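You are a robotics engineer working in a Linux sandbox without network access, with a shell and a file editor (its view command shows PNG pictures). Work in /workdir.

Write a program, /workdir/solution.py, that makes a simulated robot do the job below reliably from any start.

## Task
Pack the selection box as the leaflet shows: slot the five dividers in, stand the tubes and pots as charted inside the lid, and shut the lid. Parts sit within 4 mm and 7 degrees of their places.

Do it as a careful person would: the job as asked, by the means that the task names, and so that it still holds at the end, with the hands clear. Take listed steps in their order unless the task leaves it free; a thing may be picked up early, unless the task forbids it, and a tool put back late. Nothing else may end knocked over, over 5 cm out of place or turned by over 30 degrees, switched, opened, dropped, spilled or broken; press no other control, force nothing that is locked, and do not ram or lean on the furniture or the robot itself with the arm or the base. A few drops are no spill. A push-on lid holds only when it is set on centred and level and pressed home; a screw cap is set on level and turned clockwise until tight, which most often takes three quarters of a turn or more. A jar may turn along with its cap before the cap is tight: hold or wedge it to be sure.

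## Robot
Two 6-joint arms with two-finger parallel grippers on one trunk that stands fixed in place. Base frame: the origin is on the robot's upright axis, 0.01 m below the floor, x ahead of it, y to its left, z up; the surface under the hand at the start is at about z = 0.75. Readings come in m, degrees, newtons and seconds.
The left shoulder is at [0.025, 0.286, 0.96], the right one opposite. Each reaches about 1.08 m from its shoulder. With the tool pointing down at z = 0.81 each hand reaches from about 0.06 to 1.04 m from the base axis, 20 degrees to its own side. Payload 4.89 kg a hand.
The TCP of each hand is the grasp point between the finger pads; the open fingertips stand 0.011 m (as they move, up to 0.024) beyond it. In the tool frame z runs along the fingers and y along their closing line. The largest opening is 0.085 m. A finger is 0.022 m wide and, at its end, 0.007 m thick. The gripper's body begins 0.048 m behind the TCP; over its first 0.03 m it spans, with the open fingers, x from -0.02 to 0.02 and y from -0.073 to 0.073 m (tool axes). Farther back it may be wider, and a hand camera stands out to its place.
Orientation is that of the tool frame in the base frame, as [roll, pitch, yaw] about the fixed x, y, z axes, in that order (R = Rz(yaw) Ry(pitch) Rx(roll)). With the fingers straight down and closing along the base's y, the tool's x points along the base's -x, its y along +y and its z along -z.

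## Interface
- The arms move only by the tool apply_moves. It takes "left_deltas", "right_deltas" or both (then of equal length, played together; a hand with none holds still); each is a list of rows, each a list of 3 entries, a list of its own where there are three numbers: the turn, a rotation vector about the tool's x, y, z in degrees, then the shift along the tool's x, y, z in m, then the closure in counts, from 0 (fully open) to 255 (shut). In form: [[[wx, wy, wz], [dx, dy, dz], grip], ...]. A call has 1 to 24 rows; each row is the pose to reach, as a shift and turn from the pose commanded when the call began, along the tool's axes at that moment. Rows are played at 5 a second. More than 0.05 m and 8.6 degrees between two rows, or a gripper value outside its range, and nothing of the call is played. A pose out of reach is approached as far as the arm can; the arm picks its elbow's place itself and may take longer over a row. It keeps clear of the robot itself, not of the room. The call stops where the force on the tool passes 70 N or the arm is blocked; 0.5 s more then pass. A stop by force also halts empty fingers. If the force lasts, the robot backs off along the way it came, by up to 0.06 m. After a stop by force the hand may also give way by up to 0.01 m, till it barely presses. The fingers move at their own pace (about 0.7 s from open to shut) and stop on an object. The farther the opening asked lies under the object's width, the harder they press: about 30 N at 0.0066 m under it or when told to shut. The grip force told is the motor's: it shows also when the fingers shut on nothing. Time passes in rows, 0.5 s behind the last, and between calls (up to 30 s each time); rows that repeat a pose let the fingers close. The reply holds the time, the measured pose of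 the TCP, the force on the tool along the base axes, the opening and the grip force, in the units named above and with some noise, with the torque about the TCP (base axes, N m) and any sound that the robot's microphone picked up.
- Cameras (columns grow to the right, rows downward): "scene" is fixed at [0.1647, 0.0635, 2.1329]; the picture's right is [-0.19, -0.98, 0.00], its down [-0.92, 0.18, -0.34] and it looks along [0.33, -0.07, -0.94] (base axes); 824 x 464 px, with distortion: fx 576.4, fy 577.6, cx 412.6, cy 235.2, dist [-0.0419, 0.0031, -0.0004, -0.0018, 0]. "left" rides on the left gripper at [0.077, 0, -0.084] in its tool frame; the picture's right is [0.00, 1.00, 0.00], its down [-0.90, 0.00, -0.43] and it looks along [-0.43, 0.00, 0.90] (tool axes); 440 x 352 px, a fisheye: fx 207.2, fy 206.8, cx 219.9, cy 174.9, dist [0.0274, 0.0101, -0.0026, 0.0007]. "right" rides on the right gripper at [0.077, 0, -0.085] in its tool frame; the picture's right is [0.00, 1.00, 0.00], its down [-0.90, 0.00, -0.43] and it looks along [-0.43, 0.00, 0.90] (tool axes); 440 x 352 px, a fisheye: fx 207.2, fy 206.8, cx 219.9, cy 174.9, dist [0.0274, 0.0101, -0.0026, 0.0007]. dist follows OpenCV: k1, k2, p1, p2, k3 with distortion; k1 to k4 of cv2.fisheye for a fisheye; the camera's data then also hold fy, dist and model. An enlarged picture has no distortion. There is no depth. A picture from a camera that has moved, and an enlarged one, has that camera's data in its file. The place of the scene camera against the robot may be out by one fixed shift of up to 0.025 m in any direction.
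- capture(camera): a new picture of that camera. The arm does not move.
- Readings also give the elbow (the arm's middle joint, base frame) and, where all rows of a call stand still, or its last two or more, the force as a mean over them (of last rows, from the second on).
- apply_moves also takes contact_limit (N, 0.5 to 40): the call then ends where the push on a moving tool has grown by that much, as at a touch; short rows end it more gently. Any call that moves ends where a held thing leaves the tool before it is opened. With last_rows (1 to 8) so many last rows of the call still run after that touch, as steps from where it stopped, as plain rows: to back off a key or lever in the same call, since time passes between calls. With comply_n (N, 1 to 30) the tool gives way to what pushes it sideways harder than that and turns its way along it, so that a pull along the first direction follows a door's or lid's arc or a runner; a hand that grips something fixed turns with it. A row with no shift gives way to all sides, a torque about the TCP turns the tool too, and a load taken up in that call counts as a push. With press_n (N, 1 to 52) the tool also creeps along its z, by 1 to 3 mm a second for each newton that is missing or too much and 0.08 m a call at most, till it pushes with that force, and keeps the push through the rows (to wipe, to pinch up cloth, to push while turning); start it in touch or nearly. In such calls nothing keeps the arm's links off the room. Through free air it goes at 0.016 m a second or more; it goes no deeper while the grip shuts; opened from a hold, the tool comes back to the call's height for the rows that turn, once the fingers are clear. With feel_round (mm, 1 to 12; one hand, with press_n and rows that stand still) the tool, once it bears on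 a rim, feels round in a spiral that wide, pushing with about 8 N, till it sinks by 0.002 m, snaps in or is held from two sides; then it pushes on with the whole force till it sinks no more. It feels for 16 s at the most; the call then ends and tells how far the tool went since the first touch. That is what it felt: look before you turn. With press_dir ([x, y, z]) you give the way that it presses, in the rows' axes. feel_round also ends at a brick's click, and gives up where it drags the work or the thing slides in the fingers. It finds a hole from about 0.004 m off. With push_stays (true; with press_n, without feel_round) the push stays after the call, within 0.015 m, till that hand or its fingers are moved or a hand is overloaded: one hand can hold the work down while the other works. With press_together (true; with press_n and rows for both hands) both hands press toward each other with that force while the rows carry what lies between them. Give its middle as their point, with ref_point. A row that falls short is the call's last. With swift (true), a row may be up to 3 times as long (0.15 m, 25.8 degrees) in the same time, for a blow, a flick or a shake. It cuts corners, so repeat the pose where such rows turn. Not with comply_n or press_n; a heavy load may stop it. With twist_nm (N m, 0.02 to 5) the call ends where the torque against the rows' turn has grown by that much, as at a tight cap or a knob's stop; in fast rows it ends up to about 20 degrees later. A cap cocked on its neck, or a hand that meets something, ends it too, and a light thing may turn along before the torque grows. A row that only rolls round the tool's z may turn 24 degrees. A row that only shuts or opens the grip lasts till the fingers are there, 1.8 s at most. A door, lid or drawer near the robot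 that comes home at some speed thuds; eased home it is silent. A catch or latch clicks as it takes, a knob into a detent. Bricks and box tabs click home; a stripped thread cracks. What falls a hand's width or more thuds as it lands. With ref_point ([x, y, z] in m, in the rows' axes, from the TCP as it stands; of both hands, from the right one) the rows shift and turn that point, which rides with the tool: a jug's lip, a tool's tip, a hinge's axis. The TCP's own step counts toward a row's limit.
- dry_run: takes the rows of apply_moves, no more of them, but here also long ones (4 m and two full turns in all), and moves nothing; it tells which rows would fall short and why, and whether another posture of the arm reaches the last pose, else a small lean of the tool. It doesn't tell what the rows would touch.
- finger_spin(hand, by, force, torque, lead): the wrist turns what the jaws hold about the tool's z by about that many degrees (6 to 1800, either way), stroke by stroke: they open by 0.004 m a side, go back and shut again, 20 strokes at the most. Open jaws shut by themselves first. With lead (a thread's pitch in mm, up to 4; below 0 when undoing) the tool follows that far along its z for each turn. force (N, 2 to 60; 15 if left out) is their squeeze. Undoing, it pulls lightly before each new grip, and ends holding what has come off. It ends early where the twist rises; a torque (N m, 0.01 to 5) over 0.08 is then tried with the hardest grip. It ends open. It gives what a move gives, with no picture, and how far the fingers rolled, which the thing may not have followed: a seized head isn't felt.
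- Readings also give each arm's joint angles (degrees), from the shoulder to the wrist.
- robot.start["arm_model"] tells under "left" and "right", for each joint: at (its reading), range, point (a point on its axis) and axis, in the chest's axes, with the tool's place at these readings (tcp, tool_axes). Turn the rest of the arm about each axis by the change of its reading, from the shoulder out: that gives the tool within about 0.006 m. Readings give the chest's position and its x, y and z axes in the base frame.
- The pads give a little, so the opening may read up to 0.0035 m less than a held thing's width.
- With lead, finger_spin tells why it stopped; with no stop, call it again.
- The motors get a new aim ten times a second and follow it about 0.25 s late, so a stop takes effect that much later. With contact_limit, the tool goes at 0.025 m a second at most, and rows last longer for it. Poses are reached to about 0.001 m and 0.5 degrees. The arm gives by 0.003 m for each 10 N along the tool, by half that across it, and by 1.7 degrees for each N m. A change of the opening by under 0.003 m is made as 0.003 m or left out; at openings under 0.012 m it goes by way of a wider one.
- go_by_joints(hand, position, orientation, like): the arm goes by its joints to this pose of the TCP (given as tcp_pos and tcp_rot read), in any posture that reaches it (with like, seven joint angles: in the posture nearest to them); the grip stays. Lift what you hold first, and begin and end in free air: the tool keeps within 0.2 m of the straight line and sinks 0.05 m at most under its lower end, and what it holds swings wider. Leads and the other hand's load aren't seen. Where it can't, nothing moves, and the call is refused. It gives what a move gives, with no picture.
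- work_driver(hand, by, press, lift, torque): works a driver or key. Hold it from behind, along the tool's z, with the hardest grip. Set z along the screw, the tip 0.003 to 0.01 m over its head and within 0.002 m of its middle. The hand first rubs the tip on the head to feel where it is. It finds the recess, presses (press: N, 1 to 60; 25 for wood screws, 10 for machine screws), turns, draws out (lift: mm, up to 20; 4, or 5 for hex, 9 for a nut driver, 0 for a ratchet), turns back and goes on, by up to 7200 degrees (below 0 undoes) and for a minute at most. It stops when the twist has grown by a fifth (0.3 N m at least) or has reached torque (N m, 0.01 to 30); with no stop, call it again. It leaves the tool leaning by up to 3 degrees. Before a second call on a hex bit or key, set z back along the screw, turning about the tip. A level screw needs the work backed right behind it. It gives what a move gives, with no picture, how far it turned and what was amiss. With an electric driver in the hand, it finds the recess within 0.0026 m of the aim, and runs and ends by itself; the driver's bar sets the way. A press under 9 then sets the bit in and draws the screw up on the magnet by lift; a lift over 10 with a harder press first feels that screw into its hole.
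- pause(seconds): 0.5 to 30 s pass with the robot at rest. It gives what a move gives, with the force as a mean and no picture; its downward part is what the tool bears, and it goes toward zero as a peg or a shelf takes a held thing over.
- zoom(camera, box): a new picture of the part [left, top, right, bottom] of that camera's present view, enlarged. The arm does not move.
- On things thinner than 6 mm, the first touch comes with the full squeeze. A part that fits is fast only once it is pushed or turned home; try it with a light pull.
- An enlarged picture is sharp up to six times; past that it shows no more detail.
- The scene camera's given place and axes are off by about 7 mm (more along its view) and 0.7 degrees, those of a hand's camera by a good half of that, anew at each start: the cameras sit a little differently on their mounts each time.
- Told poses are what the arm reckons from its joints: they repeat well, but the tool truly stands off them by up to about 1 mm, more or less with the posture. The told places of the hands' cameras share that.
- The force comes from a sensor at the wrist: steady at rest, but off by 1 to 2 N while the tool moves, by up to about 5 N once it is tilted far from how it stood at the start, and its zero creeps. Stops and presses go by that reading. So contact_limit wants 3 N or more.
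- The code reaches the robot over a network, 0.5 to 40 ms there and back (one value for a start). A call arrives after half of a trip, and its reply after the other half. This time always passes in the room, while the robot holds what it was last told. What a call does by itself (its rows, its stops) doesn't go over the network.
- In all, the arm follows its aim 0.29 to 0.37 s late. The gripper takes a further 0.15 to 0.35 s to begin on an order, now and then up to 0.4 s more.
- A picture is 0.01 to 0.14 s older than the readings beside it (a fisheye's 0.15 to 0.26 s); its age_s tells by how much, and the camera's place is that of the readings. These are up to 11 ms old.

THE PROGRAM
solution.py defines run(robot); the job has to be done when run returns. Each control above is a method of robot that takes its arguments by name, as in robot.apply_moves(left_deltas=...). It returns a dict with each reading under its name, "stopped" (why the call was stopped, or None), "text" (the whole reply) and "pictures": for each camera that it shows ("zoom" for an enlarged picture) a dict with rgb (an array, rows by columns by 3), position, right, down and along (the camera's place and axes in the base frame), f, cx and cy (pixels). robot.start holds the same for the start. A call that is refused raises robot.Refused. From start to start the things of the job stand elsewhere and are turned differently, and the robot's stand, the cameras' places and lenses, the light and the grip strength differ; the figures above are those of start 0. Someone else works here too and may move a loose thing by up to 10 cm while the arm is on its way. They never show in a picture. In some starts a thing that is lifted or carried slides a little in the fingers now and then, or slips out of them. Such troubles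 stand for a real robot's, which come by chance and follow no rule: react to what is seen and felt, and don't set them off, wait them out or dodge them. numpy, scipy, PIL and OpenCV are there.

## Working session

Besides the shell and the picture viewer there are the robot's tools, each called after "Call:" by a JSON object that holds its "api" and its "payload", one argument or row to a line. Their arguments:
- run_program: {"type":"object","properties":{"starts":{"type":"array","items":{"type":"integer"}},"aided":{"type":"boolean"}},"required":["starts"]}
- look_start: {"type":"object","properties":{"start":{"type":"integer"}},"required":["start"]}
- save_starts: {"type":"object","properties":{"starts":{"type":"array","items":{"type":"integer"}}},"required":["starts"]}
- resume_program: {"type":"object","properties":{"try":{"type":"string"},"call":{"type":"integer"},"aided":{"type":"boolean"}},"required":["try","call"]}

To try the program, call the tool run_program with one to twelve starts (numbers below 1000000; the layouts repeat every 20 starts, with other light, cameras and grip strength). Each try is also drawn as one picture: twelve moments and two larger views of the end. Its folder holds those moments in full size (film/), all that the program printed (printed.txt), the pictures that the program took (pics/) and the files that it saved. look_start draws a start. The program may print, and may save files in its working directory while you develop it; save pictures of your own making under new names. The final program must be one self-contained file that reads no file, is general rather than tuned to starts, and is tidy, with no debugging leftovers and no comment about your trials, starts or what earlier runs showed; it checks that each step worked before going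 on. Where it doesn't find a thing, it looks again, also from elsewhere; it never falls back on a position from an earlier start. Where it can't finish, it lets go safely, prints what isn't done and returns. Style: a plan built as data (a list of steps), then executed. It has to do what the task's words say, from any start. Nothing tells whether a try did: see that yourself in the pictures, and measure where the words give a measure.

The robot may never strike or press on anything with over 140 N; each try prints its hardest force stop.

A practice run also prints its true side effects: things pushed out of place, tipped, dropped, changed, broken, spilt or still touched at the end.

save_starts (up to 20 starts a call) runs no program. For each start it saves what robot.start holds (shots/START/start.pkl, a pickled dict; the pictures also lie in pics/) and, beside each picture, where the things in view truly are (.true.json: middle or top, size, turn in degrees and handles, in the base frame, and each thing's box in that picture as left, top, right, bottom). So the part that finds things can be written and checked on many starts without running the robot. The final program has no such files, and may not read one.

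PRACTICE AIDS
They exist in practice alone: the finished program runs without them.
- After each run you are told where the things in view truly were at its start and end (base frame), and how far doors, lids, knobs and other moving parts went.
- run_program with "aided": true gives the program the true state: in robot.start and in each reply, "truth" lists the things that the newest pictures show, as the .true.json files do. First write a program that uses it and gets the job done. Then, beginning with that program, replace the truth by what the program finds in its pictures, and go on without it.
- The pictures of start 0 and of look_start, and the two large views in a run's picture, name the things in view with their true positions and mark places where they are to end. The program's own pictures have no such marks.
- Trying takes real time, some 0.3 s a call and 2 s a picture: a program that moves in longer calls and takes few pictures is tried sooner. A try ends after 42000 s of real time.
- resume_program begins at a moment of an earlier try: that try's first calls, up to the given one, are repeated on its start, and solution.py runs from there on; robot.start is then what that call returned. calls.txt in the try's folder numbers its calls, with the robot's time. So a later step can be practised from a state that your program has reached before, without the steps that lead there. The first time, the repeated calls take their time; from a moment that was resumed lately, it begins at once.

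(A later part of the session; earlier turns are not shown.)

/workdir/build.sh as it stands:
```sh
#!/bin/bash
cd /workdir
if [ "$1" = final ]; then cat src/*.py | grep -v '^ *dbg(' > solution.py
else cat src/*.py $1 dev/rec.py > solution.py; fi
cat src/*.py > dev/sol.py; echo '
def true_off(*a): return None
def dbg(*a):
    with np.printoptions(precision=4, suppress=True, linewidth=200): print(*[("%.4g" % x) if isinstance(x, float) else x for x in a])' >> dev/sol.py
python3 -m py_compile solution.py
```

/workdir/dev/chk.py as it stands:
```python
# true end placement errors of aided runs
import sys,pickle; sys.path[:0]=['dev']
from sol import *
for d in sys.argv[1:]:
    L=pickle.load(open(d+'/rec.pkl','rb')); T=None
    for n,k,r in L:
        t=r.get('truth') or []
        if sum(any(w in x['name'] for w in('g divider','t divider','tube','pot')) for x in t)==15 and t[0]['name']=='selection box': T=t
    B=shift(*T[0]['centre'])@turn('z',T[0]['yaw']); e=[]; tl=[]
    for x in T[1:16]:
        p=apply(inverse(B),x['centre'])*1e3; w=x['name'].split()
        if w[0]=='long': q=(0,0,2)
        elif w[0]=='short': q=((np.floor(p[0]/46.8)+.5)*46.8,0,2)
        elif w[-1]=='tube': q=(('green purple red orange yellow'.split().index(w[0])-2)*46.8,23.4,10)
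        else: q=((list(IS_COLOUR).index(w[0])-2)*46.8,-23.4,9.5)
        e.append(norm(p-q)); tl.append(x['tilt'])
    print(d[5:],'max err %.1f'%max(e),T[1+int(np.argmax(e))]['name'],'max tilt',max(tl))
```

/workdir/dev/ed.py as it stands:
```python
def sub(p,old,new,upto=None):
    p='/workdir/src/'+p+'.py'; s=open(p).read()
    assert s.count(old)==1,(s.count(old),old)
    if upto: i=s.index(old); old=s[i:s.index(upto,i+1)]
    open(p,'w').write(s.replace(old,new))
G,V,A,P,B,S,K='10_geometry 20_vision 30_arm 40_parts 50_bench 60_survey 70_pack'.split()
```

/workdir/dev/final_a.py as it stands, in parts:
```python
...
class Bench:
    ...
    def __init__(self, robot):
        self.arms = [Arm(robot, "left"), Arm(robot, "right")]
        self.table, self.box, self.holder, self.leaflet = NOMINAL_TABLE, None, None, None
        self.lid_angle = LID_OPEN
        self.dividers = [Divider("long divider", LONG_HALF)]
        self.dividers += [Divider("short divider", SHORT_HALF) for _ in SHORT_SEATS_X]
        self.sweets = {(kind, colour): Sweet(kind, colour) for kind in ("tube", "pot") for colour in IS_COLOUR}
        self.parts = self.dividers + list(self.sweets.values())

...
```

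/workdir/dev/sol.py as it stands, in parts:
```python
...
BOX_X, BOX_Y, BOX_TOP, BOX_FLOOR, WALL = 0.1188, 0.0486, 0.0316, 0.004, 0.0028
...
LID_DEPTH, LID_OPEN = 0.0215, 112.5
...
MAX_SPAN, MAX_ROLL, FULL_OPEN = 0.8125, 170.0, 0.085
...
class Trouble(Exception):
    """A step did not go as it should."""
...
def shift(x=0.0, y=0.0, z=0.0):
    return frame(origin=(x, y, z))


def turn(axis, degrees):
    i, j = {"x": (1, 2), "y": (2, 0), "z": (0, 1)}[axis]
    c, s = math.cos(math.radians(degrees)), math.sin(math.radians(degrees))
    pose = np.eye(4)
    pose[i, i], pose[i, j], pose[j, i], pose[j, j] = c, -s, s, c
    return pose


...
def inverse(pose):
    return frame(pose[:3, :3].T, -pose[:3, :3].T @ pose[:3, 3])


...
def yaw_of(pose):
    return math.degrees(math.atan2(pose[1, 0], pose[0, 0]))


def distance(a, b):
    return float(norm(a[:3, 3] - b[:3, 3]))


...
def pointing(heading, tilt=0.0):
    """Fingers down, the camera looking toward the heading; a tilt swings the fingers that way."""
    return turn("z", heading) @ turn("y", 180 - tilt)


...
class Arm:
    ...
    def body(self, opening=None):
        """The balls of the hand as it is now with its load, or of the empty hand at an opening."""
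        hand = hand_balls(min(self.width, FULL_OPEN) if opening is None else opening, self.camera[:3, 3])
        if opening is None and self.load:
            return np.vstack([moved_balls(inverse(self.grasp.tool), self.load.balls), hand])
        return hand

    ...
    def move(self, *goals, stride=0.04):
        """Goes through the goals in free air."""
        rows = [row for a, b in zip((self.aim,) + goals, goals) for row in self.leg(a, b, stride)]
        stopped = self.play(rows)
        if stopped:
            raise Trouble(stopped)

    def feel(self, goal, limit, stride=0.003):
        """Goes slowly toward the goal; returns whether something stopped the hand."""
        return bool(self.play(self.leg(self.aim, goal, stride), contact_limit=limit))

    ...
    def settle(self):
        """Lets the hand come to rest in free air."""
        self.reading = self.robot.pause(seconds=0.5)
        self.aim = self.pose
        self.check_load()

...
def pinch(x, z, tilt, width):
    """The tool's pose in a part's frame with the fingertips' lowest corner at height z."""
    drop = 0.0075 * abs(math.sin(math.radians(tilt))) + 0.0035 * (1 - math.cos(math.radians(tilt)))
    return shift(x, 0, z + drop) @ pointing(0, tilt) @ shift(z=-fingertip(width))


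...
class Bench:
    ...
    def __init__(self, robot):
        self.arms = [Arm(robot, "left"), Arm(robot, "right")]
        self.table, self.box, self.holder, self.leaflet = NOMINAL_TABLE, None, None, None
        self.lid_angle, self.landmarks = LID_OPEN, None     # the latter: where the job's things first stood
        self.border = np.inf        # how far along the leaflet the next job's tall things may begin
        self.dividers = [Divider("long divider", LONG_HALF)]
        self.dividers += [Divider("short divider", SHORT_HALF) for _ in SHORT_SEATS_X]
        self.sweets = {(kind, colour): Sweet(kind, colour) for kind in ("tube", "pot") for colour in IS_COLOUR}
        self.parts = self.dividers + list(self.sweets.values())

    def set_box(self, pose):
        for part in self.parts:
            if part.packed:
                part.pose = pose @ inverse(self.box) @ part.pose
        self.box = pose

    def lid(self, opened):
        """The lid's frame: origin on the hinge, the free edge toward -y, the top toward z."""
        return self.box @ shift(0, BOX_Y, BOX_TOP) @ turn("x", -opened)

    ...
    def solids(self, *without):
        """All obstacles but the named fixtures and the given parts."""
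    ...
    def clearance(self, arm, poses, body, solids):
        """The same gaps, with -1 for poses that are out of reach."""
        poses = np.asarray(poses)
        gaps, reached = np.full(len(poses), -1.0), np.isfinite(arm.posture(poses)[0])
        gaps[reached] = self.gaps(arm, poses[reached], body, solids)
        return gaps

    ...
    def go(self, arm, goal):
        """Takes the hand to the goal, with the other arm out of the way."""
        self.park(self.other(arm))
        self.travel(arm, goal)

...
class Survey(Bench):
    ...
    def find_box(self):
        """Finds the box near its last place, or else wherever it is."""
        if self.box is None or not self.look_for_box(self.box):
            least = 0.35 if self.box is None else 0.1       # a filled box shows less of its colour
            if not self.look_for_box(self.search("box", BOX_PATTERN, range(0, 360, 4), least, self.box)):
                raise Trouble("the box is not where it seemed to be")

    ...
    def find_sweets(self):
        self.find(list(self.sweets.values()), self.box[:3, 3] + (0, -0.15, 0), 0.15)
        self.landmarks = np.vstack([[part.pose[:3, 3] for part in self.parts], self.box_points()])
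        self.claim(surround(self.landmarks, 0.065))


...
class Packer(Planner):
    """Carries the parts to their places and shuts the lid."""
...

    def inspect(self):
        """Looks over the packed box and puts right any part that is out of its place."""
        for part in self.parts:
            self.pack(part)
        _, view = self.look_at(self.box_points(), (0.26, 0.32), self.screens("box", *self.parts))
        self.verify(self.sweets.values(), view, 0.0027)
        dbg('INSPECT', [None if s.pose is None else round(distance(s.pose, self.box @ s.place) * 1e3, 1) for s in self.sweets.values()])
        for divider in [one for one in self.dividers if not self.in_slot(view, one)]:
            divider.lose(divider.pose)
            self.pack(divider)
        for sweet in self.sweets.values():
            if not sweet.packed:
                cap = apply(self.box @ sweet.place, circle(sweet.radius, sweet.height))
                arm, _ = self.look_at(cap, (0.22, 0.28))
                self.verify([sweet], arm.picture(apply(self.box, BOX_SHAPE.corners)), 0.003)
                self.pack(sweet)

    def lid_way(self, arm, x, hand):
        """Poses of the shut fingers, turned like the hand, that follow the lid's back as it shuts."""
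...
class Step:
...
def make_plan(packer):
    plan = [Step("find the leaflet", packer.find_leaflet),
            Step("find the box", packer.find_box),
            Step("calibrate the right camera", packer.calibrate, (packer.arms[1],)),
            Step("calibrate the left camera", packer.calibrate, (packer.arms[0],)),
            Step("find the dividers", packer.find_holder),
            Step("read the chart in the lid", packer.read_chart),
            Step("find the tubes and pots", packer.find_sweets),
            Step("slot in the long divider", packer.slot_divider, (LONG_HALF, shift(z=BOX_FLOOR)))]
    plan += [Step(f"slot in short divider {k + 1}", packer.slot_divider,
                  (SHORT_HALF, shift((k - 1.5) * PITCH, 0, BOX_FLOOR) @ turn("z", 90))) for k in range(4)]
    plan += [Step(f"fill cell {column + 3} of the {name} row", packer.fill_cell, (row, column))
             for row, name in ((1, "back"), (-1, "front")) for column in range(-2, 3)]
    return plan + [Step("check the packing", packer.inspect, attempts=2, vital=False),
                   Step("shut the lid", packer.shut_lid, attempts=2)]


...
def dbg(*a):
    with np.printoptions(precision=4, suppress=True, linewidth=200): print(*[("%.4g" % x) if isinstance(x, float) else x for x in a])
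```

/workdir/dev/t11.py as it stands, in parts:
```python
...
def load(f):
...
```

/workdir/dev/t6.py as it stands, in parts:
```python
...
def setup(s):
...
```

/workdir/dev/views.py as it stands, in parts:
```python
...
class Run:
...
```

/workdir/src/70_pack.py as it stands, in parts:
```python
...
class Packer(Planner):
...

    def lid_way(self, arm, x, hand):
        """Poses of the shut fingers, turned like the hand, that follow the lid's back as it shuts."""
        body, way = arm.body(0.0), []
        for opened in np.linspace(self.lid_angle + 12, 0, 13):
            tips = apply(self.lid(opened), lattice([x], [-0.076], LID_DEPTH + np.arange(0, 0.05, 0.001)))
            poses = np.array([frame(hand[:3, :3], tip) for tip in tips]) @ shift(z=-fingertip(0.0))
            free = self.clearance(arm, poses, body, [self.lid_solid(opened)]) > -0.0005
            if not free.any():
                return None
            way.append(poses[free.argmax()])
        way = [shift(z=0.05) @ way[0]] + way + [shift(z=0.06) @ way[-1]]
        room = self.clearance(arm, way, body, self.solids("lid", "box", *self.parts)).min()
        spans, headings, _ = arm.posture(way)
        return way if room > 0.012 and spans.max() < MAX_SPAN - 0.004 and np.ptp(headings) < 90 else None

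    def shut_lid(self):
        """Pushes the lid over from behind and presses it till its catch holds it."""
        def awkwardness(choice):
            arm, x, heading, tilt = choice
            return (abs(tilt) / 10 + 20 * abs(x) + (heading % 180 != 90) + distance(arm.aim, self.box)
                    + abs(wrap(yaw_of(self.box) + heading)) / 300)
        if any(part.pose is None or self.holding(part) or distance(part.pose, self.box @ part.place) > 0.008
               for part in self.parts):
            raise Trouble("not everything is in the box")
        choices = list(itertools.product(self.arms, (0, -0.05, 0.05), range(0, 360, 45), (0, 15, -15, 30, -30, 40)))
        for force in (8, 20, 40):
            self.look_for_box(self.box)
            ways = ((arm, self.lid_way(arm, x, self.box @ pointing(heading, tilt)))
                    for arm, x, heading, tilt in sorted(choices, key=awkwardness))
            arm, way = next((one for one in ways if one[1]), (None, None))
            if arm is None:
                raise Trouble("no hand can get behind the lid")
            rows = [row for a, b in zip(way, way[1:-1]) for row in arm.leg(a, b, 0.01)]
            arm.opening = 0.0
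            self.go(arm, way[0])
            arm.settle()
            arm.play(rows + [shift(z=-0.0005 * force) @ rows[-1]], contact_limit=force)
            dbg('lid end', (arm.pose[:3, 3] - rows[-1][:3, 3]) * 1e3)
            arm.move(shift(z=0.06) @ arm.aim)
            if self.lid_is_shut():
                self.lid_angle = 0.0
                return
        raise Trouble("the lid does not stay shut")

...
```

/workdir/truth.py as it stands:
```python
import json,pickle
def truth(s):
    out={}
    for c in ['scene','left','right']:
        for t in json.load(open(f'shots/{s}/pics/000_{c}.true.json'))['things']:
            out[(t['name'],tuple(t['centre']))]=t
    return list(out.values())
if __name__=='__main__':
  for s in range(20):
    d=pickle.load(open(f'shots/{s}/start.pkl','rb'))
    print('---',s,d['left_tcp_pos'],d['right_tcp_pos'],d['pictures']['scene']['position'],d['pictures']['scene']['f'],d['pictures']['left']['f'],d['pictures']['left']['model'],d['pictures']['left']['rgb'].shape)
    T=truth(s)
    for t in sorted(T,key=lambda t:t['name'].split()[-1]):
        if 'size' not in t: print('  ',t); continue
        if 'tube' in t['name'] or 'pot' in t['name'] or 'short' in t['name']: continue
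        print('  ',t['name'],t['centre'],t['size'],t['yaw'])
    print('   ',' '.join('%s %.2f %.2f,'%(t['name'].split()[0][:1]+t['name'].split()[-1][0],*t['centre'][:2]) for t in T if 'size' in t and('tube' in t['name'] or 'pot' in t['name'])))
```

```bash
cd /workdir && for d in runs/02[89]* runs/031* runs/039* runs/041*; do s=${d##*start}; if [[ $((s%20)) != 1 && $((s%20)) != 18 && -f $d/rec.pkl ]]; then python3 dev/ev.py $d 2>/dev/null | grep -i "box shifted" | sed "s|^|$d|"; fi; done | cut -c1-110 | tail; python3 dev/chk.py runs/041_start{180,182,185,187,189,190,191,192,197,216} | cut -c1-160 | tail -12
```

```text
runs/031_start142  331 selection box shifted [-2.  2.  0.] in apply_moves
runs/041_start187  150 selection box shifted [-1.  3.  0.] in apply_moves
041_start180 max err 1.2 yellow straw tube max tilt 0
041_start182 max err 1.2 green sherbet pot max tilt 0
041_start185 max err 1.9 yellow straw tube max tilt 0
041_start187 max err 2.1 yellow straw tube max tilt 0
041_start189 max err 1.5 orange straw tube max tilt 0
041_start190 max err 1.6 orange sherbet pot max tilt 0
041_start191 max err 1.2 yellow sherbet pot max tilt 0
041_start192 max err 1.7 purple straw tube max tilt 0
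041_start197 max err 2.2 purple sherbet pot max tilt 0
041_start216 max err 1.1 orange sherbet pot max tilt 0
```

```bash
cd /workdir && python3 - <<'E'
import sys; sys.path.insert(0,'dev')
from ed import *
sub(B,'''        self.lid_angle, self.landmarks = LID_OPEN, None     # the latter: where the job's things first stood
''','''        self.lid_angle = LID_OPEN
        self.home, self.landmarks = None, None      # where the box, and all the job's things, first stood
''')
sub(S,'''        self.landmarks = np.vstack([[part''','''        self.home = self.box
        self.landmarks = np.vstack([[part''')
sub(K,'''    def inspect(self):''','''    def slide_back(self):
        """Slides the box back with the open fingers if it was eased aside to get at a part under its lid."""
        if distance(self.box, self.home) < 0.02:
            return
        touch, clear = (shift(y=-BOX_Y - gap) @ turn("z", 90) @ pinch(0, 0.014, 15, FULL_OPEN) for gap in (0.011, 0.02))
        way = [shift(z=0.06) @ self.box @ clear, self.box @ clear]
        able = [arm for arm in self.arms if self.clearance(arm, way, arm.body(FULL_OPEN), self.solids()).min() > 0.003]
        if not able:
            raise Trouble("no hand can get in front of the box")
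        arm = min(able, key=lambda one: distance(one.aim, self.box))
        arm.opening = FULL_OPEN
        self.go(arm, way[0])
        arm.settle()
        if not arm.feel(way[1], 5):
            arm.feel(self.home @ touch, 10)
        arm.move(shift(z=0.06) @ arm.aim @ inverse(touch) @ clear, stride=0.015)
        self.set_box(self.home)
        self.find_box()
        dbg('SLID', distance(self.box, self.home))
        if distance(self.box, self.home) > 0.02:
            raise Trouble("the box has not gone back")

    def inspect(self):''')
sub(K,'''    return plan + [Step("check the packing"''','''    return plan + [Step("slide the box back", packer.slide_back, attempts=2, vital=False),
                   Step("check the packing"''')
E
cat dev/e6.py | head -50; cat dev/mkresume.py | head -40; grep -nE "PLACED|FAIL" runs/041_start181/log.txt | sed -n 14,17p | cut -c1-100
```

```text
import pickle as _pk, base64 as _b64
_STATES = _pk.loads(_b64.b64decode('gASV4RUAAAAAAABdlH2UKIwDYXJtlIwFcmlnaHSUjAVnYWluc5SMFm51bXB5Ll9jb3JlLm11bHRpYXJyYXmUjAxfcmVjb25zdHJ1Y3SUk5SMBW51bXB5lIwHbmRhcnJheZSTlEsAhZRDAWKUh5RSlChLAUsDhZRoCIwFZHR5cGWUk5SMAmY0lImIh5RSlChLA4wBPJROTk5K/////0r/////SwB0lGKJQwxSQHY/slB5PzJ3iT+UdJRijAVtb3VudJRoB2gKSwCFlGgMh5RSlChLAUsESwSGlGgRjAJmOJSJiIeUUpQoSwNoFU5OTkr/////Sv////9LAHSUYolDgA3rWZb2/+8/4SCcqX68VT+v1Z/vtQFmP0rvi3qKtj8/f8WOr0KdVb/63DYe9v/vP+bUD287tWa/qEItXVDvcj+7Uq58ZQlmv+CFSx7GrWY/Wf40YPD/7z/slVhu5nJwvwAAAAAAAAAAAAAAAAAAAAAAAAAAAAAAAAAAAAAAAPA/lHSUYowFbGV2ZWyUaAdoCksAhZRoDIeUUpQoSwFLBEsEhpRoIIlDgAAAAAAAAPA/AAAAAAAAAAAAAAAAAAAAAAAAAAAAAAAAAAAAAAAAAAAAAAAAAADwPwAAAAAAAAAAAAAAAAAAAAAAAAAAAAAAAAAAAAAAAAAAAAAAAAAA8D8AAAAAAAAAAAAAAAAAAAAAAAAAAAAAAAAAAAAAAAAAAAAAAAAAAPA/lHSUYowJbGFuZG1hcmtzlGgHaApLAIWUaAyHlFKUKEsBSxBLA4aUaCCJQoABAAANF1Db8PPiP9UdDrV2+dU/JKosSqMy6D99v5yeaOHePwVdF++DNtU/JKosSqMy6D8ycslY3UbgPw0NmNZMNdM/JKosSqMy6D+lhERiBh3hPxa9GL4VNNE/JKosSqMy6D8Yl79rL/PhPzzaMku9Zc4/JKosSqMy6D+EEKicUBXpPzhmyMLsf8y/BEc+72D05z9M+qLWvgPgPycz5uicQdK/BEc+72D05z+djrINHSnqPxeqs/16sby/BEc+72D05z+aM2BQYxHnPwznXBwwSMK/BEc+72D05z+kNj9sQxznP6SKfPLB29C/BEc+72D05z9mgIqpOijlPzymZHs6kMu/BEc+72D05z9bTnYw0GXuP/H95Oqnv8K/BEc+72D05z947/edmtHgP51ogx6oBo8/BEc+72D05z/D87R8VAvhP417LaynG8E/BEc+72D05z+/ocgVaZ3kPzGJHb5/QMO/BEc+72D05z/6aatt3KzlPw9N9BplKKU/BEc+72D05z+UdJRijANib3iUaAdoCksAhZRoDIeUUpQoSwFLBEsEhpRoIIlDgCbxtQozLts/ZMXib4T47D8AAAAAAAAAAMCW0YpuruU/V8Xib4T47L8s8bUKMy7bPw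AAAAAAAAAA90gB/oBppT8AAAAAAAAAAAAAAAAAAAAAAAAAAAAA8D8ERz7vYPTnPwAAAAAAAAAAAAAAAAAAAAAAAAAAAAAAAAAAAAAAAPA/lHSUYowGaG9sZGVylGgHaApLAIWUaAyHlFKUKEsBSwRLBIaUaCCJQ4CED1/oBoHkP0Ma//Rmkeg/AAAAAAAAAAAT9kKCJHHhP0Qa//Rmkei/gg9f6AaB5D8AAAAAAAAAAEU1eVjVc9M/AAAAAAAAAAAAAAAAAAAAAAAAAAAAAPA/BEc+72D05z8AAAAAAAAAAAAAAAAAAAAAAAAAAAAAAAAAAAAAAADwP5R0lGKMB2xlYWZsZXSUaAdoCksAhZRoDIeUUpQoSwFLBEsEhpRoIIlDgGcFv3gC++8/J9z3yVjeoT8AAAAAAAAAAIrrUbgehes/J9z3yVjeob9nBb94AvvvPwAAAAAAAAAAHCuHFtnOxz8AAAAAAAAAAAAAAAAAAAAAAAAAAAAA8D/Xo3A9CtfnPwAAAAAAAAAAAAAAAAAAAAAAAAAAAAAAAAAAAAAAAPA/lHSUYowFdGFibGWUaAWMBnNjYWxhcpSTlGgRjAJmOJSJiIeUUpQoSwNoFU5OTkr/////Sv////9LAHSUYkMIBEc+72D05z+UhpRSlIwFcG9zZXOUXZQoaAdoCksAhZRoDIeUUpQoSwFLBEsEhpRoIIlDgOH8fh2nPds//oR9R+P07D8AAAAAAAAAAPcaaIttsOU/D4R9R+P07L+S/X4dpz3bPwAAAAAAAAAAkjM1Ynx4pT8AAAAAAAAAAAAAAAAAAAAAAAAAAAAA8D9YKuSKJRXoPwAAAAAAAAAAAAAAAAAAAAAAAAAAAAAAAAAAAAAAAPA/lHSUYmgHaApLAIWUaAyHlFKUKEsBSwRLBIaUaCCJQ4AJFFZkagXtP6Ctltjw9tq/AAAAAAAAAAAiuOFbo7nkPzmultjw9to/LhNWZGoF7T8AAAAAAAAAAHLH6PBuA7s/AAAAAAAAAAAAAAAAAAAAAAAAAAAAAPA/WCrkiiUV6D8AAAAAAAAAAAAAAAAAAAAAAAAAAAAAAAAAAAAAAADwP5R0lGJoB2gKSwCFlGgMh5RSlChLAUsESwSGlGggiUOA1l0z8VHu7D/xcuSlglnbvwAAAAAAAAAAeuHX2G9c5T9xc+SlglnbPxJdM/FR7uw/AAAAAAAAAAA6IbQ7FSuwPwAAAAAAAAAAAAAAAAAAAAAAAAAAAADwP1gq5IolFeg/AAAAAAAAAAAAAAAAAAAAAAAAAAAAAAAAAAAAAAAA8D+UdJRiaAdoCksAhZRoDIeUUpQoSwFLBEsEhpRoIIlDgHJu8tWWAe0/RnC9zWMH278AAAAAAAAAAFflXcVlAOY/qnC9zWMH2z/UbfLVlgHtPwAAAAAAAAAAfLMxXqz7lD8AAAAAAAAAAAAAAAAAAAAAAAAAAAAA8D9YKuSKJRXoPwAAAAAAAAAAAAAAAAAAAAAAAAAAAAAAAAAAAAAAAPA/lHSUYmgHaApLAIWUaAyHlFKUKEsBSwRLBIaUaCCJQ4D9PouOZfHsP37SkD16TNu/AAAAAAAAAAAFt9x2V6PmP8HSkD16TNs/lj6LjmXx7D8AAAAAAAAAABjhi2+kb5a/AAAAAAAAAAAAAAAAAAAAAAAAAAAAAPA/WCrkiiUV6D8AAAAAAAAAAAAAAAAAAAAAAAAAAAAAAAAAAAAAAADwP5R0lGJoB2gKSwCFlGgMh5RSlChLAUsESwSGlGggiUOAAAAAAAAA8D8AAAAAAAAAAAAAAAAAAAAAhBConFAV6T8AAAAAAAAAAAAAAAAAAPA/AAAAAAAAAAA4ZsjC7H/MvwAAAAAAAAAAAAAAAAAAAAAAAAAAAADwPwRHPu9g9Oc/AAAAAAAAAAAAAAAAAAAAAAAAAAAAAAAAAAAAAAAA8D+UdJRiaAdoCksAhZRoDIeUUpQoSwFLBEsEhpRoIIlDgAAAAAAAAPA/AAAAAAAAAAAAAAAAAAAAAEz6ota+A+A/AAAAAAAAAAAAAAAAAADwPwAAAAAAAAAAJzPm6JxB0r8AAAAAAAAAAAAAAAAAAAAAAAAAAAAA8D8ERz7vYPTnPwAAAAAAAAAAAAAAAAAAAAAAAAAAAAAAAAAAAAAAAPA/lHSUYmgHaApLAIWUaAyHlFKUKEsBSwRLBIaUaCCJQ4AAAAAAAADwPwAAAAAAAAAAAAAAAAAAAACdjrINHSnqPwAAAAAAAAAAAAAAAAAA8D8AAAAAAAAAABeqs/16sby/AAAAAAAAAAAAAAAAAAAAAAAAAAAAAPA/BEc+72D05z8AAAAAAAAAAAAAAAAAAAAAAAAAAAAAAAAAAAAAAADwP5R0lGJoB2gKSwCFlGgMh5RSlC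hLAUsESwSGlGggiUOAGvG1CjMu2z9rxeJvhPjsPwAAAAAAAAAAyvU4qy4S5T9HxeJvhPjsvy/xtQozLts/AAAAAAAAAAA0oJ3kLWLBPwAAAAAAAAAAAAAAAAAAAAAAAAAAAADwP1gq5IolFeg/AAAAAAAAAAAAAAAAAAAAAAAAAAAAAAAAAAAAAAAA8D+UdJRiTmgHaApLAIWUaAyHlFKUKEsBSwRLBIaUaCCJQ4AAAAAAAADwPwAAAAAAAAAAAAAAAAAAAABmgIqpOijlPwAAAAAAAAAAAAAAAAAA8D8AAAAAAAAAADymZHs6kMu/AAAAAAAAAAAAAAAAAAAAAAAAAAAAAPA/BEc+72D05z8AAAAAAAAAAAAAAAAAAAAAAAAAAAAAAAAAAAAAAADwP5R0lGJoB2gKSwCFlGgMh5RSlChLAUsESwSGlGggiUOAAAAAAAAA8D8AAAAAAAAAAAAAAAAAAAAAW052MNBl7j8AAAAAAAAAAAAAAAAAAPA/AAAAAAAAAADx/eTqp7/CvwAAAAAAAAAAAAAAAAAAAAAAAAAAAADwPwRHPu9g9Oc/AAAAAAAAAAAAAAAAAAAAAAAAAAAAAAAAAAAAAAAA8D+UdJRiaAdoCksAhZRoDIeUUpQoSwFLBEsEhpRoIIlDgAAAAAAAAPA/AAAAAAAAAAAAAAAAAAAAAHjv952a0eA/AAAAAAAAAAAAAAAAAADwPwAAAAAAAAAAnWiDHqgGjz8AAAAAAAAAAAAAAAAAAAAAAAAAAAAA8D8ERz7vYPTnPwAAAAAAAAAAAAAAAAAAAAAAAAAAAAAAAAAAAAAAAPA/lHSUYmgHaApLAIWUaAyHlFKUKEsBSwRLBIaUaCCJQ4AAAAAAAADwPwAAAAAAAAAAAAAAAAAAAABa07sxDxHhPwAAAAAAAAAAAAAAAAAA8D8AAAAAAAAAAHM5quoyC8E/AAAAAAAAAAAAAAAAAAAAAAAAAAAAAPA/BEc+72D05z8AAAAAAAAAAAAAAAAAAAAAAAAAAAAAAAAAAAAAAADwP5R0lGJoB2gKSwCFlGgMh5RSlChLAUsESwSGlGggiUOAAAAAAAAA8D8AAAAAAAAAAAAAAAAAAAAAv6HIFWmd5D8AAAAAAAAAAAAAAAAAAPA/AAAAAAAAAAAxiR2+f0DDvwAAAAAAAAAAAAAAAAAAAAAAAAAAAADwPwRHPu9g9Oc/AAAAAAAAAAAAAAAAAAAAAAAAAAAAAAAAAAAAAAAA8D+UdJRiZYwGcGFja2VklF2UKIiIiIiIiYmJiImJiYmJiWWMBnBsYWNlc5RdlChoB2gKSwCFlGgMh5RSlChLAUsESwSGlGggiUOAAAAAAAAA8D8AAAAAAAAAAAAAAAAAAAAAAAAAAAAAAAAAAAAAAAAAAAAAAAAAAPA/AAAAAAAAAAAAAAAAAAAAAAAAAAAAAAAAAAAAAAAAAAAAAAAAAADwP/yp8dJNYnA/AAAAAAAAAAAAAAAAAAAAAAAAAAAAAAAAAAAAAAAA8D+UdJRiaAdoCksAhZRoDIeUUpQoSwFLBEsEhpRoIIlDgAdcFDMmppE8AAAAAAAA8L8AAAAAAAAAAA3gLZCg+LG/AAAAAAAA8D8HXBQzJqaRPAAAAAAAAAAAAAAAAAAAAAAAAAAAAAAAAAAAAAAAAAAAAAAAAAAA8D/8qfHSTWJwPwAAAAAAAAAAAAAAAAAAAAAAAAAAAAAAAAAAAAAAAPA/lHSUYmgHaApLAIWUaAyHlFKUKEsBSwRLBIaUaCCJQ4AHXBQzJqaRPAAAAAAAAPC/AAAAAAAAAABn1edqK/aXvwAAAAAAAPA/B1wUMyamkTwAAAAAAAAAAAAAAAAAAAAAAAAAAAAAAAAAAAAAAAAAAAAAAAAAAPA//Knx0k1icD8AAAAAAAAAAAAAAAAAAAAAAAAAAAAAAAAAAAAAAADwP5R0lGJoB2gKSwCFlGgMh5RSlChLAUsESwSGlGggiUOAB1wUMyamkTwAAAAAAADwvwAAAAAAAAAAZ9Xnaiv2lz8AAAAAAADwPwdcFDMmppE8AAAAAAAAAAAAAAAAAAAAAAAAAAAAAAAAAAAAAAAAAAAAAAAAAADwP/yp8dJNYnA/AAAAAAAAAAAAAAAAAAAAAAAAAAAAAAAAAAAAAAAA8D+UdJRiaAdoCksAhZRoDIeUUpQoSwFLBEsEhpRoIIlDgAdcFDMmppE8AAAAAAAA8L8AAAAAAAAAAA3gLZCg+LE/AAAAAAAA8D8HXBQzJqaRPAAAAAAAAAAAAAAAAAAAAAAAAAAAAAAAAAAAAAAAAAAAAAAAAAAA8D/8qfHSTWJwPwAAAAAAAAAAAAAAAAAAAAAAAAAAAAAAAAAAAAAAAPA/lHSUYk5OTmgHaApLAIWUaA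yHlFKUKEsBSwRLBIaUaCCJQ4AAAAAAAADwPwAAAAAAAAAAAAAAAAAAAABn1edqK/a3vwAAAAAAAAAAAAAAAAAA8D8AAAAAAAAAAGfV52or9pc/AAAAAAAAAAAAAAAAAAAAAAAAAAAAAPA//Knx0k1icD8AAAAAAAAAAAAAAAAAAAAAAAAAAAAAAAAAAAAAAADwP5R0lGJoB2gKSwCFlGgMh5RSlChLAUsESwSGlGggiUOAAAAAAAAA8D8AAAAAAAAAAAAAAAAAAAAAZ9Xnaiv2p78AAAAAAAAAAAAAAAAAAPA/AAAAAAAAAABn1edqK/aXPwAAAAAAAAAAAAAAAAAAAAAAAAAAAADwP/yp8dJNYnA/AAAAAAAAAAAAAAAAAAAAAAAAAAAAAAAAAAAAAAAA8D+UdJRiTk5OTk5ljARsb2FklE6MBWdyYXNwlE6MBHBvc2WUaAdoCksAhZRoDIeUUpQoSwFLBEsEhpRoIIlDgC0W/fJpc+6/GPPfB24zaD92DcHTyqvTP8/3U+Olm+Q/kkEwtRM2az9tuc308//vP+rXC6/fCEY/8BZIUPwYw7+sMmoXu6vTv0vGhWwWNls/B19YEXNz7r9R2ht8YTLwPwAAAAAAAAAAAAAAAAAAAAAAAAAAAAAAAAAAAAAAAPA/lHSUYowGY2FsbGVylF2UKIwHbG9va19hdJSMBGZpbmSUZYwEY2Ftc5R9lCiMBGxlZnSUaAdoCksAhZRoDIeUUpQoSwFLA4WUaBSJQwzMd3g/mlN6P6Bxhz+UdJRiaAdoCksAhZRoDIeUUpQoSwFLBEsEhpRoIIlDgPdgOPPx/+8/b2sCAjwXKj/kiqxHMfFtP28o1Xg/kFy/Hz48PKcdKr9OOZ70///vP0x+PefIPws/R8CGlUMoaL+GGR+vK/Ftv7Sf28x7oQu/b60h/fH/7z+tFEV8jehgPwAAAAAAAAAAAAAAAAAAAAAAAAAAAAAAAAAAAAAAAPA/lHSUYoaUaANoDmgchpR1jARuZWFylGgHaApLAIWUaAyHlFKUKEsBSwOFlGgRjAJmOJSJiIeUUpQoSwNoFU5OTkr/////Sv////9LAHSUYolDGO8KFzpfFOE/5ezb+zoR0T+ot3v5N5joP5R0lGKMA2tleZRoB2gKSwCFlGgMh5RSlChLAUsGhZRoTIlDMH6MuWsJ+dQ/dy0hH/Rs5D90RpT2Bl/xP8/3U+Olm+Q/8BZIUPwYw79R2ht8YTLwP5R0lGJ1YS4='))
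_mp = make_plan
def make_plan(p):
    plan = _mp(p)[7:]
    g = min(_STATES, key=lambda g: norm(g['key'] - np.r_[p.arms[0].pose[:3, 3], p.arms[1].pose[:3, 3]]))
    p.box, p.holder, p.leaflet, p.table, p.landmarks = g['box'], g['holder'], g['leaflet'], g['table'], g['landmarks']
    p.claim(surround(p.landmarks, 0.08))
    for a in p.arms:
        a.gains, a.mount = g['cams'][a.name]; a.opening = min(a.width, FULL_OPEN)
    for x, a, b, c in zip(p.parts, g['poses'], g['packed'], g['places']):
        x.pose, x.packed, x.place = a, b, c
        if a is None: x.last_seen = np.array([0.72,-0.26,0.8])
        elif c is not None and distance(a, p.box @ c) < 0.002: x.packed = True
        for s in plan[:5]:
            if c is not None and np.allclose(s.arguments[1], c): x.place = s.arguments[1]
    for i in range(5):
        p.chart[1, i - 2] = ('tube', 'green purple red orange yellow'.split()[i]); p.chart[-1, i - 2] = ('pot', list(IS_COLOUR)[i])
    return plan
_r0 = run
def run(robot):
    st = dict(robot.pause(seconds=0.5)); st['pictures'] = {c: robot.capture(camera=c)['pictures'][c] for c in ('left', 'right')}
    robot.start = st
    _r0(robot)
print = lambda *a, _p=print: _p(a[0][:150] if 'Not done' in a[0] else a[0])
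# usage: mkresume.py RUN:CALL ... -> dev/e6.py, which restores the packer's state for whichever moment is resumed
import sys,pickle,base64,numpy as np
out=[]
for a in sys.argv[1:]:
    d,c=a.split(':'); c=int(c); d='runs/'+d; S=pickle.load(open(d+'/snap.pkl','rb')); L=pickle.load(open(d+'/rec.pkl','rb'))
    ks=[k for k in S if k<=c]; g=dict(S[ks[-1]]); g.pop('screen')
    g['cams']={S[k]['arm']:(S[k]['gains'],S[k]['mount']) for k in S}
    full=[S[k] for k in ks if all(p is not None for p in S[k]['poses'])][0]; g['landmarks']=np.array([p[:3,3] for p in full['poses']]+[full['box'][:3,3]])
    import glob; loc=sorted((int(f.split('locate')[1][:-4]),f) for f in glob.glob(d+'/locate*.pkl')); loc=[f for n,f in loc if n<=c]
    g['near']=pickle.load(open(loc[-1],'rb'))['near'] if loc else g['box'][:3,3]
    j=c
    while 'left_tcp_pos' not in L[j][2]: j-=1
    g['key']=np.r_[L[j][2]['left_tcp_pos'],L[j][2]['right_tcp_pos']]; out.append(g)
open('dev/e6.py','w').write('''

import pickle as _pk, base64 as _b64
_STATES = _pk.loads(_b64.b64decode(%r))
_mp = make_plan
def make_plan(p):
    plan = _mp(p)[7:]
    g = min(_STATES, key=lambda g: norm(g['key'] - np.r_[p.arms[0].pose[:3, 3], p.arms[1].pose[:3, 3]]))
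    p.box, p.holder, p.leaflet, p.table, p.landmarks = g['box'], g['holder'], g['leaflet'], g['table'], g['landmarks']
    p.claim(surround(p.landmarks, 0.065))
    for a in p.arms:
        a.gains, a.mount = g['cams'][a.name]; a.opening = min(a.width, FULL_OPEN)
    for x, a, b, c in zip(p.parts, g['poses'], g['packed'], g['places']):
        x.pose, x.packed, x.place = a, b, c
        if a is None: x.last_seen = g['near']
        elif c is not None and distance(a, p.box @ c) < 0.002: x.packed = True
        for s in plan[:5]:
            if c is not None and np.allclose(s.arguments[1], c): x.place = s.arguments[1]
    for i in range(5):
        p.chart[1, i - 2] = ('tube', 'green purple red orange yellow'.split()[i]); p.chart[-1, i - 2] = ('pot', list(IS_COLOUR)[i])
    return plan
_r0 = run
def run(robot):
    st = dict(robot.pause(seconds=0.5)); st['pictures'] = {c: robot.capture(camera=c)['pictures'][c] for c in ('left', 'right')}
    robot.start = st
    _r0(robot)
print = lambda *a, _p=print: _p(a[0][:150] if 'Not done' in a[0] else a[0])
343:[468] PLACED orange pot [-0.   0.1 -0.4] tilt 0 True
353:[490] PLACED yellow pot [ 0.9  0.2 -0.4] tilt 0 True
374:[523] FAIL fill cell 4 of the front row the box is not to be seen
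387:[545] FAIL fill cell 4 of the front row the box is not to be seen
```

```bash
cd /workdir && sed -i "s/g\['landmarks'\]=np.array/g['home']=full['box']; g['landmarks']=np.array/; s/    p.claim(surround(p.landmarks, 0.065))/    p.claim(surround(p.landmarks, 0.065)); p.home = g['home']/" dev/mkresume.py && grep -E "PLACED" runs/039_start178/log.txt | tail -1 | cut -c1-60; c=$(grep -E "PLACED" runs/039_start178/log.txt | tail -1 | sed 's/^\[\([0-9]*\)\].*/\1/'); python3 dev/mkresume.py 041_start181:490 041_start199:230 039_start178:$c && ./build.sh dev/e6.py && echo ok
```

```text
[437] PLACED purple pot [0.5 0.3 0.6] tilt 0 True
ok
```

Call:
{"api": "resume_program", "payload": {
  "try": "041_start181",
  "call": 490,
  "aided": true
}}

```text
start 181: the program ran to its end; ended at 1079 s after 72 calls; force stops 0; side effects: none; picture: runs/042_start181/film.png
truly, at the start (base frame, m): selection box middle [0.779, -0.068, 0.76], turned -94.0 degrees; long divider middle [0.821, 0.214, 0.766], turned -84.0 degrees; short divider middle [0.723, 0.266, 0.766], turned 6.0 degrees; short divider middle [0.727, 0.226, 0.766], turned 6.0 degrees; short divider middle [0.731, 0.185, 0.766], turned 6.0 degrees; short divider middle [0.735, 0.144, 0.766], turned 6.0 degrees; green straw tube middle [0.845, -0.368, 0.766], turned -123.0 degrees; purple straw tube middle [0.649, -0.255, 0.766], turned 81.0 degrees; red straw tube middle [0.844, -0.258, 0.766], turned -89.0 degrees; orange straw tube middle [0.608, -0.327, 0.766], turned -92.0 degrees; yellow straw tube middle [0.924, -0.097, 0.766], turned 116.0 degrees; red sherbet pot middle [0.953, -0.163, 0.765], turned -124.0 degrees; orange sherbet pot middle [0.895, 0.095, 0.765], turned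 -71.0 degrees; yellow sherbet pot middle [0.992, -0.305, 0.765], turned -71.0 degrees; purple sherbet pot middle [0.653, -0.004, 0.765], turned -83.0 degrees; divider holder middle [0.759, 0.208, 0.752], turned -84.0 degrees
truly, at the end (base frame, m): selection box middle [0.778, -0.071, 0.76], turned -94.0 degrees; long divider middle [0.777, -0.071, 0.762], turned -94.0 degrees; short divider middle [0.782, -0.001, 0.762], turned -4.0 degrees; short divider middle [0.779, -0.047, 0.762], turned -4.0 degrees; short divider middle [0.776, -0.094, 0.762], turned -5.0 degrees; short divider middle [0.771, -0.142, 0.762], turned -4.0 degrees; green straw tube middle [0.807, 0.021, 0.77], turned -67.0 degrees; purple straw tube middle [0.804, -0.025, 0.77], turned 78.0 degrees; red straw tube middle [0.801, -0.073, 0.77], turned -110.0 degrees; orange straw tube middle [0.797, -0.12, 0.77], turned -90.0 degrees; yellow straw tube middle [0.791, -0.167, 0.77], turned 141.0 degrees; red sherbet pot middle [0.76, 0.024, 0.769], turned -112.0 degrees; orange sherbet pot middle [0.757, -0.023, 0.769], turned -43.0 degrees; yellow sherbet pot middle [0.754, -0.07, 0.769], turned -74.0 degrees; green sherbet pot middle [0.75, -0.115, 0.769], turned -48.0 degrees; purple sherbet pot middle [0.745, -0.163, 0.769], turned -93.0 degrees
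truly, parts that move: selection box lid turns from 0 (shut) to 112 (open) degrees: 112 at the start, 112 to 112.7 on the way, 112.7 at the end
shut the lid: no hand can get behind the lid
shut the lid: no hand can get behind the lid
Not done: shut the lid
```

Call:
{"api": "resume_program", "payload": {
  "try": "041_start199",
  "call": 230,
  "aided": true
}}

```text
start 199: the program ran to its end; ended at 858 s after 262 calls; force stops 0; side effects: none; picture: runs/043_start199/film.png
truly, at the start (base frame, m): selection box middle [0.635, -0.1, 0.756], turned -92.0 degrees; long divider middle [0.704, 0.176, 0.762], turned -73.0 degrees; short divider middle [0.598, 0.208, 0.762], turned 17.0 degrees; short divider middle [0.61, 0.169, 0.762], turned 17.0 degrees; short divider middle [0.622, 0.129, 0.762], turned 17.0 degrees; short divider middle [0.634, 0.09, 0.762], turned 17.0 degrees; green straw tube middle [0.74, -0.388, 0.762], turned 122.0 degrees; red straw tube middle [0.537, -0.046, 0.762], turned 140.0 degrees; orange straw tube middle [0.425, -0.26, 0.762], turned -73.0 degrees; red sherbet pot middle [0.659, -0.331, 0.761], turned 58.0 degrees; orange sherbet pot middle [0.596, -0.37, 0.761], turned -27.0 degrees; yellow sherbet pot middle [0.532, -0.228, 0.761], turned -10.0 degrees; green sherbet pot middle [0.579, -0.293, 0.761], turned -106.0 degrees; purple sherbet pot middle [0.805, -0.213, 0.761], turned 40.0 degrees; divider holder middle [0.645, 0.158, 0.748], turned -73.0 degrees; selection box lid middle [0.718, -0.102, 0.81], turned to 112.0 degrees (shut 0.0, open 112.0)
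truly, at the end (base frame, m): selection box middle [0.636, -0.101, 0.756], turned -91.0 degrees; long divider middle [0.636, -0.1, 0.758], turned -91.0 degrees; short divider middle [0.638, -0.03, 0.758], turned -1.0 degrees; short divider middle [0.636, -0.077, 0.758], turned -2.0 degrees; green straw tube middle [0.661, -0.007, 0.766], turned 61.0 degrees; red straw tube middle [0.66, -0.101, 0.766], turned 138.0 degrees; teal t-shirt middle [0.596, 0.613, 0.742], its own corners (two of the hem, then the upper outer ends) [[0.335, 0.433, 0.741], [0.338, 0.798, 0.742], [0.725, 0.887, 0.742], [0.721, 0.338, 0.742]], the middle of its top edge [0.82, 0.612, 0.741], 100% lying open
truly, parts that move: selection box lid turns from 0 (shut) to 112 (open) degrees: 112 at the start, 112 to 112.8 on the way, 112.8 at the end
The box is packed and shut.
```

```bash
cd /workdir && tail -8 runs/042_start181/log.txt | cut -c1-120; cat dev/t6.py | head -30; cat > dev/t17.py <<'E'
import sys; sys.path.insert(0,'dev')
from views import *
r=Run('runs/042_start181'); r.snap=pickle.load(open(r.d+'/snap.pkl','rb'))
class R: start=pickle.load(open('shots/0/start.pkl','rb'))
p=Packer(R()); g=r.snap[max(r.snap)]; p.box,p.holder,p.leaflet,p.table=g['box'],g['holder'],g['leaflet'],g['table']
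print(p.box[:3,3],yaw_of(p.box),p.leaflet[:3,3])
for arm,x,h,t in itertools.product(p.arms,(0,-0.05,0.05),range(0,360,45),(0,15,-15,30,-30,40)):
    w=p.lid_way(arm,x,p.box@pointing(h,t))
    if w: print('noclutter',arm.name,x,h,t)
E
sed -i 's/^r=Run.*/class r: snap=pickle.load(open("runs\/042_start181\/snap.pkl","rb"))/' dev/t17.py; python3 dev/t17.py | head -20
```

```text
[71] fit_box [0.2094 0.0039 0.    ] -0.0007268 0.6645 101
[71] fit_box [-4.5029 -0.2194  0.    ] -0.08634 0.7092 100
[71] fit_box [-0.4141 -0.0003  0.    ] 0.0005187 0.6667 100
[71] fit_box [-0.2323  2.4793  0.    ] -0.1255 0.2437 39
[71] fit_box [ 0.0622 -0.3279  0.    ] 0.2114 0.25 40
[71] lid 125 0.8688 139
[71] FAIL shut the lid no hand can get behind the lid
[72] cpu 22.43
import sys,pickle,time; sys.path[:0]=['dev','.']
from sol import *
import sol
from truth import truth
sol.dbg=lambda *a:None
class R: pass
def setup(s):
    r=R(); r.start=pickle.load(open(f'shots/{s}/start.pkl','rb')); p=Packer(r); T=truth(s)
    b=[t for t in T if t['name']=='selection box'][0]; p.table=b['foot_top_z'][0]; p.box=shift(*b['centre'][:2],p.table)@turn('z',b['yaw'])
    l=[t for t in T if t['name']=='long divider'][0]; p.holder=shift(*l['centre'][:2],p.table)@turn('z',l['yaw'])@shift(y=-LONG_SEAT)
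    p.leaflet=p.search('leaflet', LEAFLET_PATTERN, range(-45, 46, 3), 0.45)
    for d,x in zip(p.dividers,p.seats()): d.pose=x
    for t in T:
        w=t['name'].split()
        if (w[-1],w[0]) in p.sweets and len(w)==3: p.sweets[w[-1],w[0]].pose=shift(*t['centre'][:2],p.table)
    steps = [(p.dividers[0], shift(z=BOX_FLOOR))] + [(p.dividers[1 + i], shift((i - 1.5) * PITCH, 0, BOX_FLOOR) @ turn('z', 90)) for i in range(4)]
    steps += [(p.sweets['tube', c], shift((i - 2) * PITCH, PITCH / 2, BOX_FLOOR)) for i, c in enumerate('green purple red orange yellow'.split())]
    steps += [(p.sweets['pot', c], shift((i - 2) * PITCH, -PITCH / 2, BOX_FLOOR)) for i, c in enumerate(IS_COLOUR)]
    p.landmarks=np.array([x.pose[:3,3] for x in p.parts if x.pose is not None]+list(p.box_points()))
    p.claim(surround(p.landmarks,0.065))
    for part,place in steps: part.place=place
    return p,steps
if __name__=='__main__':
  for s in (map(int,sys.argv[1:]) if sys.argv[1:] else range(20)):
    p,steps=setup(s); t=time.time(); o=[]
    for part,place in steps:
        if part.pose is None: o.append('?'); continue
        try:
            a,g,st=p.plan_pick(part); a.load,a.grasp,aim,a.aim=part,g,a.aim,st.high(part.pose)
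            w=p.best_way_down(a,[p.box@place]); a.load=None; a.aim=aim
[ 0.77815725 -0.07134001  0.744108  ] -94.34772387738595 [ 1.008 -0.006  0.745]
noclutter right 0 90 15
noclutter right 0 270 -15
noclutter right -0.05 90 15
noclutter right -0.05 270 -15
noclutter right 0.05 45 0
noclutter right 0.05 90 0
noclutter right 0.05 90 15
noclutter right 0.05 135 0
noclutter right 0.05 225 0
noclutter right 0.05 270 0
noclutter right 0.05 270 -15
noclutter right 0.05 315 0
```

```bash
cd /workdir && grep -E "\] (lid|SLID|PLAN|PLACED)" runs/042_start181/log.txt | cut -c1-110; python3 - <<'E'
import pickle
L=pickle.load(open('/workdir/runs/042_start181/rec.pkl','rb')); last=None
for i,(n,k,r) in enumerate(L):
    t=[t for t in r.get('truth') or [] if 'lid' in t['name']]
    if t:
        s={a:b for a,b in t[0].items() if a not in('name','box','size')}
        if s!=last: print(i,str(s)[:150]); last=s
E
grep -hE "\] lid [0-9]" runs/0[234]*/log.txt | awk '$4>0.4{print int($3+0.5)}' | sort -n | uniq -c | tr '\n' ';'
```

```text
[6] lid 112.9 0.9231 108
[6] PLAN green pot right 17.22 tilt 24 w 0.0326 -0.006282 -6.747 0.0586 [ 0.0691 -0.011   0.007 ]
[20] lid 125 0.9195 137
[32] PLACED green pot [-1.5  0.3 -0.4] tilt 0 True
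[32] PLAN purple pot right 0.9717 tilt 0 w 0.0326 -2.795e-18 30 0.0586 [0. 0. 0.]
[35] PLAN purple pot right 0.8751 tilt 0 w 0.0326 -2.795e-18 45 0.0586 [0. 0. 0.]
[54] PLACED purple pot [-0.1  0.  -0.4] tilt 0 True
[62] lid 124.9 0.8625 138
[62] SLID 0.003329
[68] lid 124.9 0.925 148
[71] lid 125 0.8688 139
0 {'centre': [0.863, -0.074, 0.814], 'handles': [[0.876, -0.075, 0.861]], 'moves': 'turns', 'axis': [0.08, 1.0, 0.0], 'pivot': [0.828, -0.072, 0.776], '
      4 96;      2 108;      7 109;      3 110;     19 112;     75 113;     73 114;     76 115;      4 116;      1 117;      1 118;      1 120;     16 125;      1 126;
```

```bash
cd /workdir && cat > dev/t17.py <<'E'
import sys; sys.path.insert(0,'dev')
from t6 import *
for s in (map(int,sys.argv[1:]) if sys.argv[1:] else range(20)):
    p,steps=setup(s); home=p.box; o=[]
    for part,place in steps: part.pose,part.packed=p.box@place,True
    for ang,dy in ((113,0),(125,0),(125,-0.02),(125,-0.03)):
        p.set_box(home@shift(y=dy)); p.lid_angle=ang
        ways=(p.lid_way(arm,x,p.box@pointing(h,t)) for t,arm,x,h in itertools.product((0,15,-15,30,-30,40),p.arms,(0,-0.05,0.05),range(0,360,45)))
        o.append(len(list(itertools.islice(filter(None,ways),4))))
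        if len(o)>1 and o[-1]==4: break
    print(s,p.box[:2,3].round(2),o,flush=True)
E
time python3 dev/t17.py | tr '\n' ';'
```

```text
0 [0.68 0.04] [4, 4];1 [ 0.75 -0.07] [4, 0, 2, 4];2 [0.65 0.06] [4, 4];3 [ 0.63 -0.11] [4, 4];4 [0.5  0.03] [4, 4];5 [0.59 0.04] [4, 4];6 [0.62 0.04] [4, 4];7 [0.74 0.08] [4, 4];8 [0.72 0.08] [4, 4];9 [ 0.72 -0.05] [4, 0, 3, 4];10 [0.57 0.05] [4, 4];11 [0.74 0.11] [4, 1, 3, 4];12 [0.7  0.16] [4, 4];13 [ 0.81 -0.25] [4, 4];14 [ 0.65 -0.02] [4, 4];15 [ 0.77 -0.09] [4, 4];16 [0.71 0.04] [4, 4];17 [0.63 0.07] [4, 4];18 [0.72 0.23] [4, 4];19 [ 0.64 -0.1 ] [4, 4];
real	0m12.855s
user	0m12.894s
sys	0m0.151s
```

```bash
cd /workdir && python3 - <<'E'
import sys; sys.path.insert(0,'dev')
from ed import *
sub(K,'''    def lid_way(self, arm, x, hand):
        """Poses of the shut fingers, turned like the hand, that follow the lid's back as it shuts."""''','''    def lid_way(self, arm, x, hand, lead):
        """Poses of the shut fingers, turned like the hand, that begin some degrees behind the lid and shut it."""''')
sub(K,'self.lid_angle + 12, 0, 13','self.lid_angle + lead, 0, 13')
sub(K,'''            ways = ((arm, self.lid_way(arm, x, self.box @ pointing(heading, tilt)))
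                    for arm, x, heading, tilt in sorted(choices, key=awkwardness))''','''            ways = ((arm, self.lid_way(arm, x, self.box @ pointing(heading, tilt), lead))
                    for lead in (12, 4) for arm, x, heading, tilt in sorted(choices, key=awkwardness))''')
sub(K,'''        choices = list(itertools.product(self.arms, (0, -0.05, 0.05), range(0, 360, 45), (0, 15, -15, 30, -30, 40)))''',
'''        choices = list(itertools.product(self.arms, (0, -0.05, 0.05, -0.09, 0.09), range(0, 360, 45),
                                         (0, 15, -15, 30, -30, 40)))''')
sub(K,'''(abs(tilt) / 10 + 20 * abs(x) + (heading''','''(abs(tilt) / 10 + abs(20 * x) ** 3 + (heading''')
sub(K,'''    def slide_back(self):''','',upto='''    def inspect(self):''')
E
grep -n "def inspect" -B4 src/70_pack.py; cat dev/ed.py; sed -i 's/pointing(h,t)) for/pointing(h,t),4) for/; s/(0,-0.05,0.05)/(0,-0.05,0.05,-0.09,0.09)/' dev/t17.py; ./build.sh; python3 dev/t17.py 1 9 11
```

```text
499-        sweet = self.sweets[self.chart[row, column]]
500-        sweet.place = shift(column * PITCH, row * PITCH / 2, BOX_FLOOR)
501-        self.pack(sweet)
502-
503:    def inspect(self):
def sub(p,old,new,upto=None):
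    p='/workdir/src/'+p+'.py'; s=open(p).read()
    assert s.count(old)==1,(s.count(old),old)
    if upto: i=s.index(old); old=s[i:s.index(upto,i+1)]
    open(p,'w').write(s.replace(old,new))
G,V,A,P,B,S,K='10_geometry 20_vision 30_arm 40_parts 50_bench 60_survey 70_pack'.split()
1 [ 0.78 -0.07] [4, 4]
9 [ 0.75 -0.04] [4, 4]
11 [0.77 0.11] [4, 4]
```

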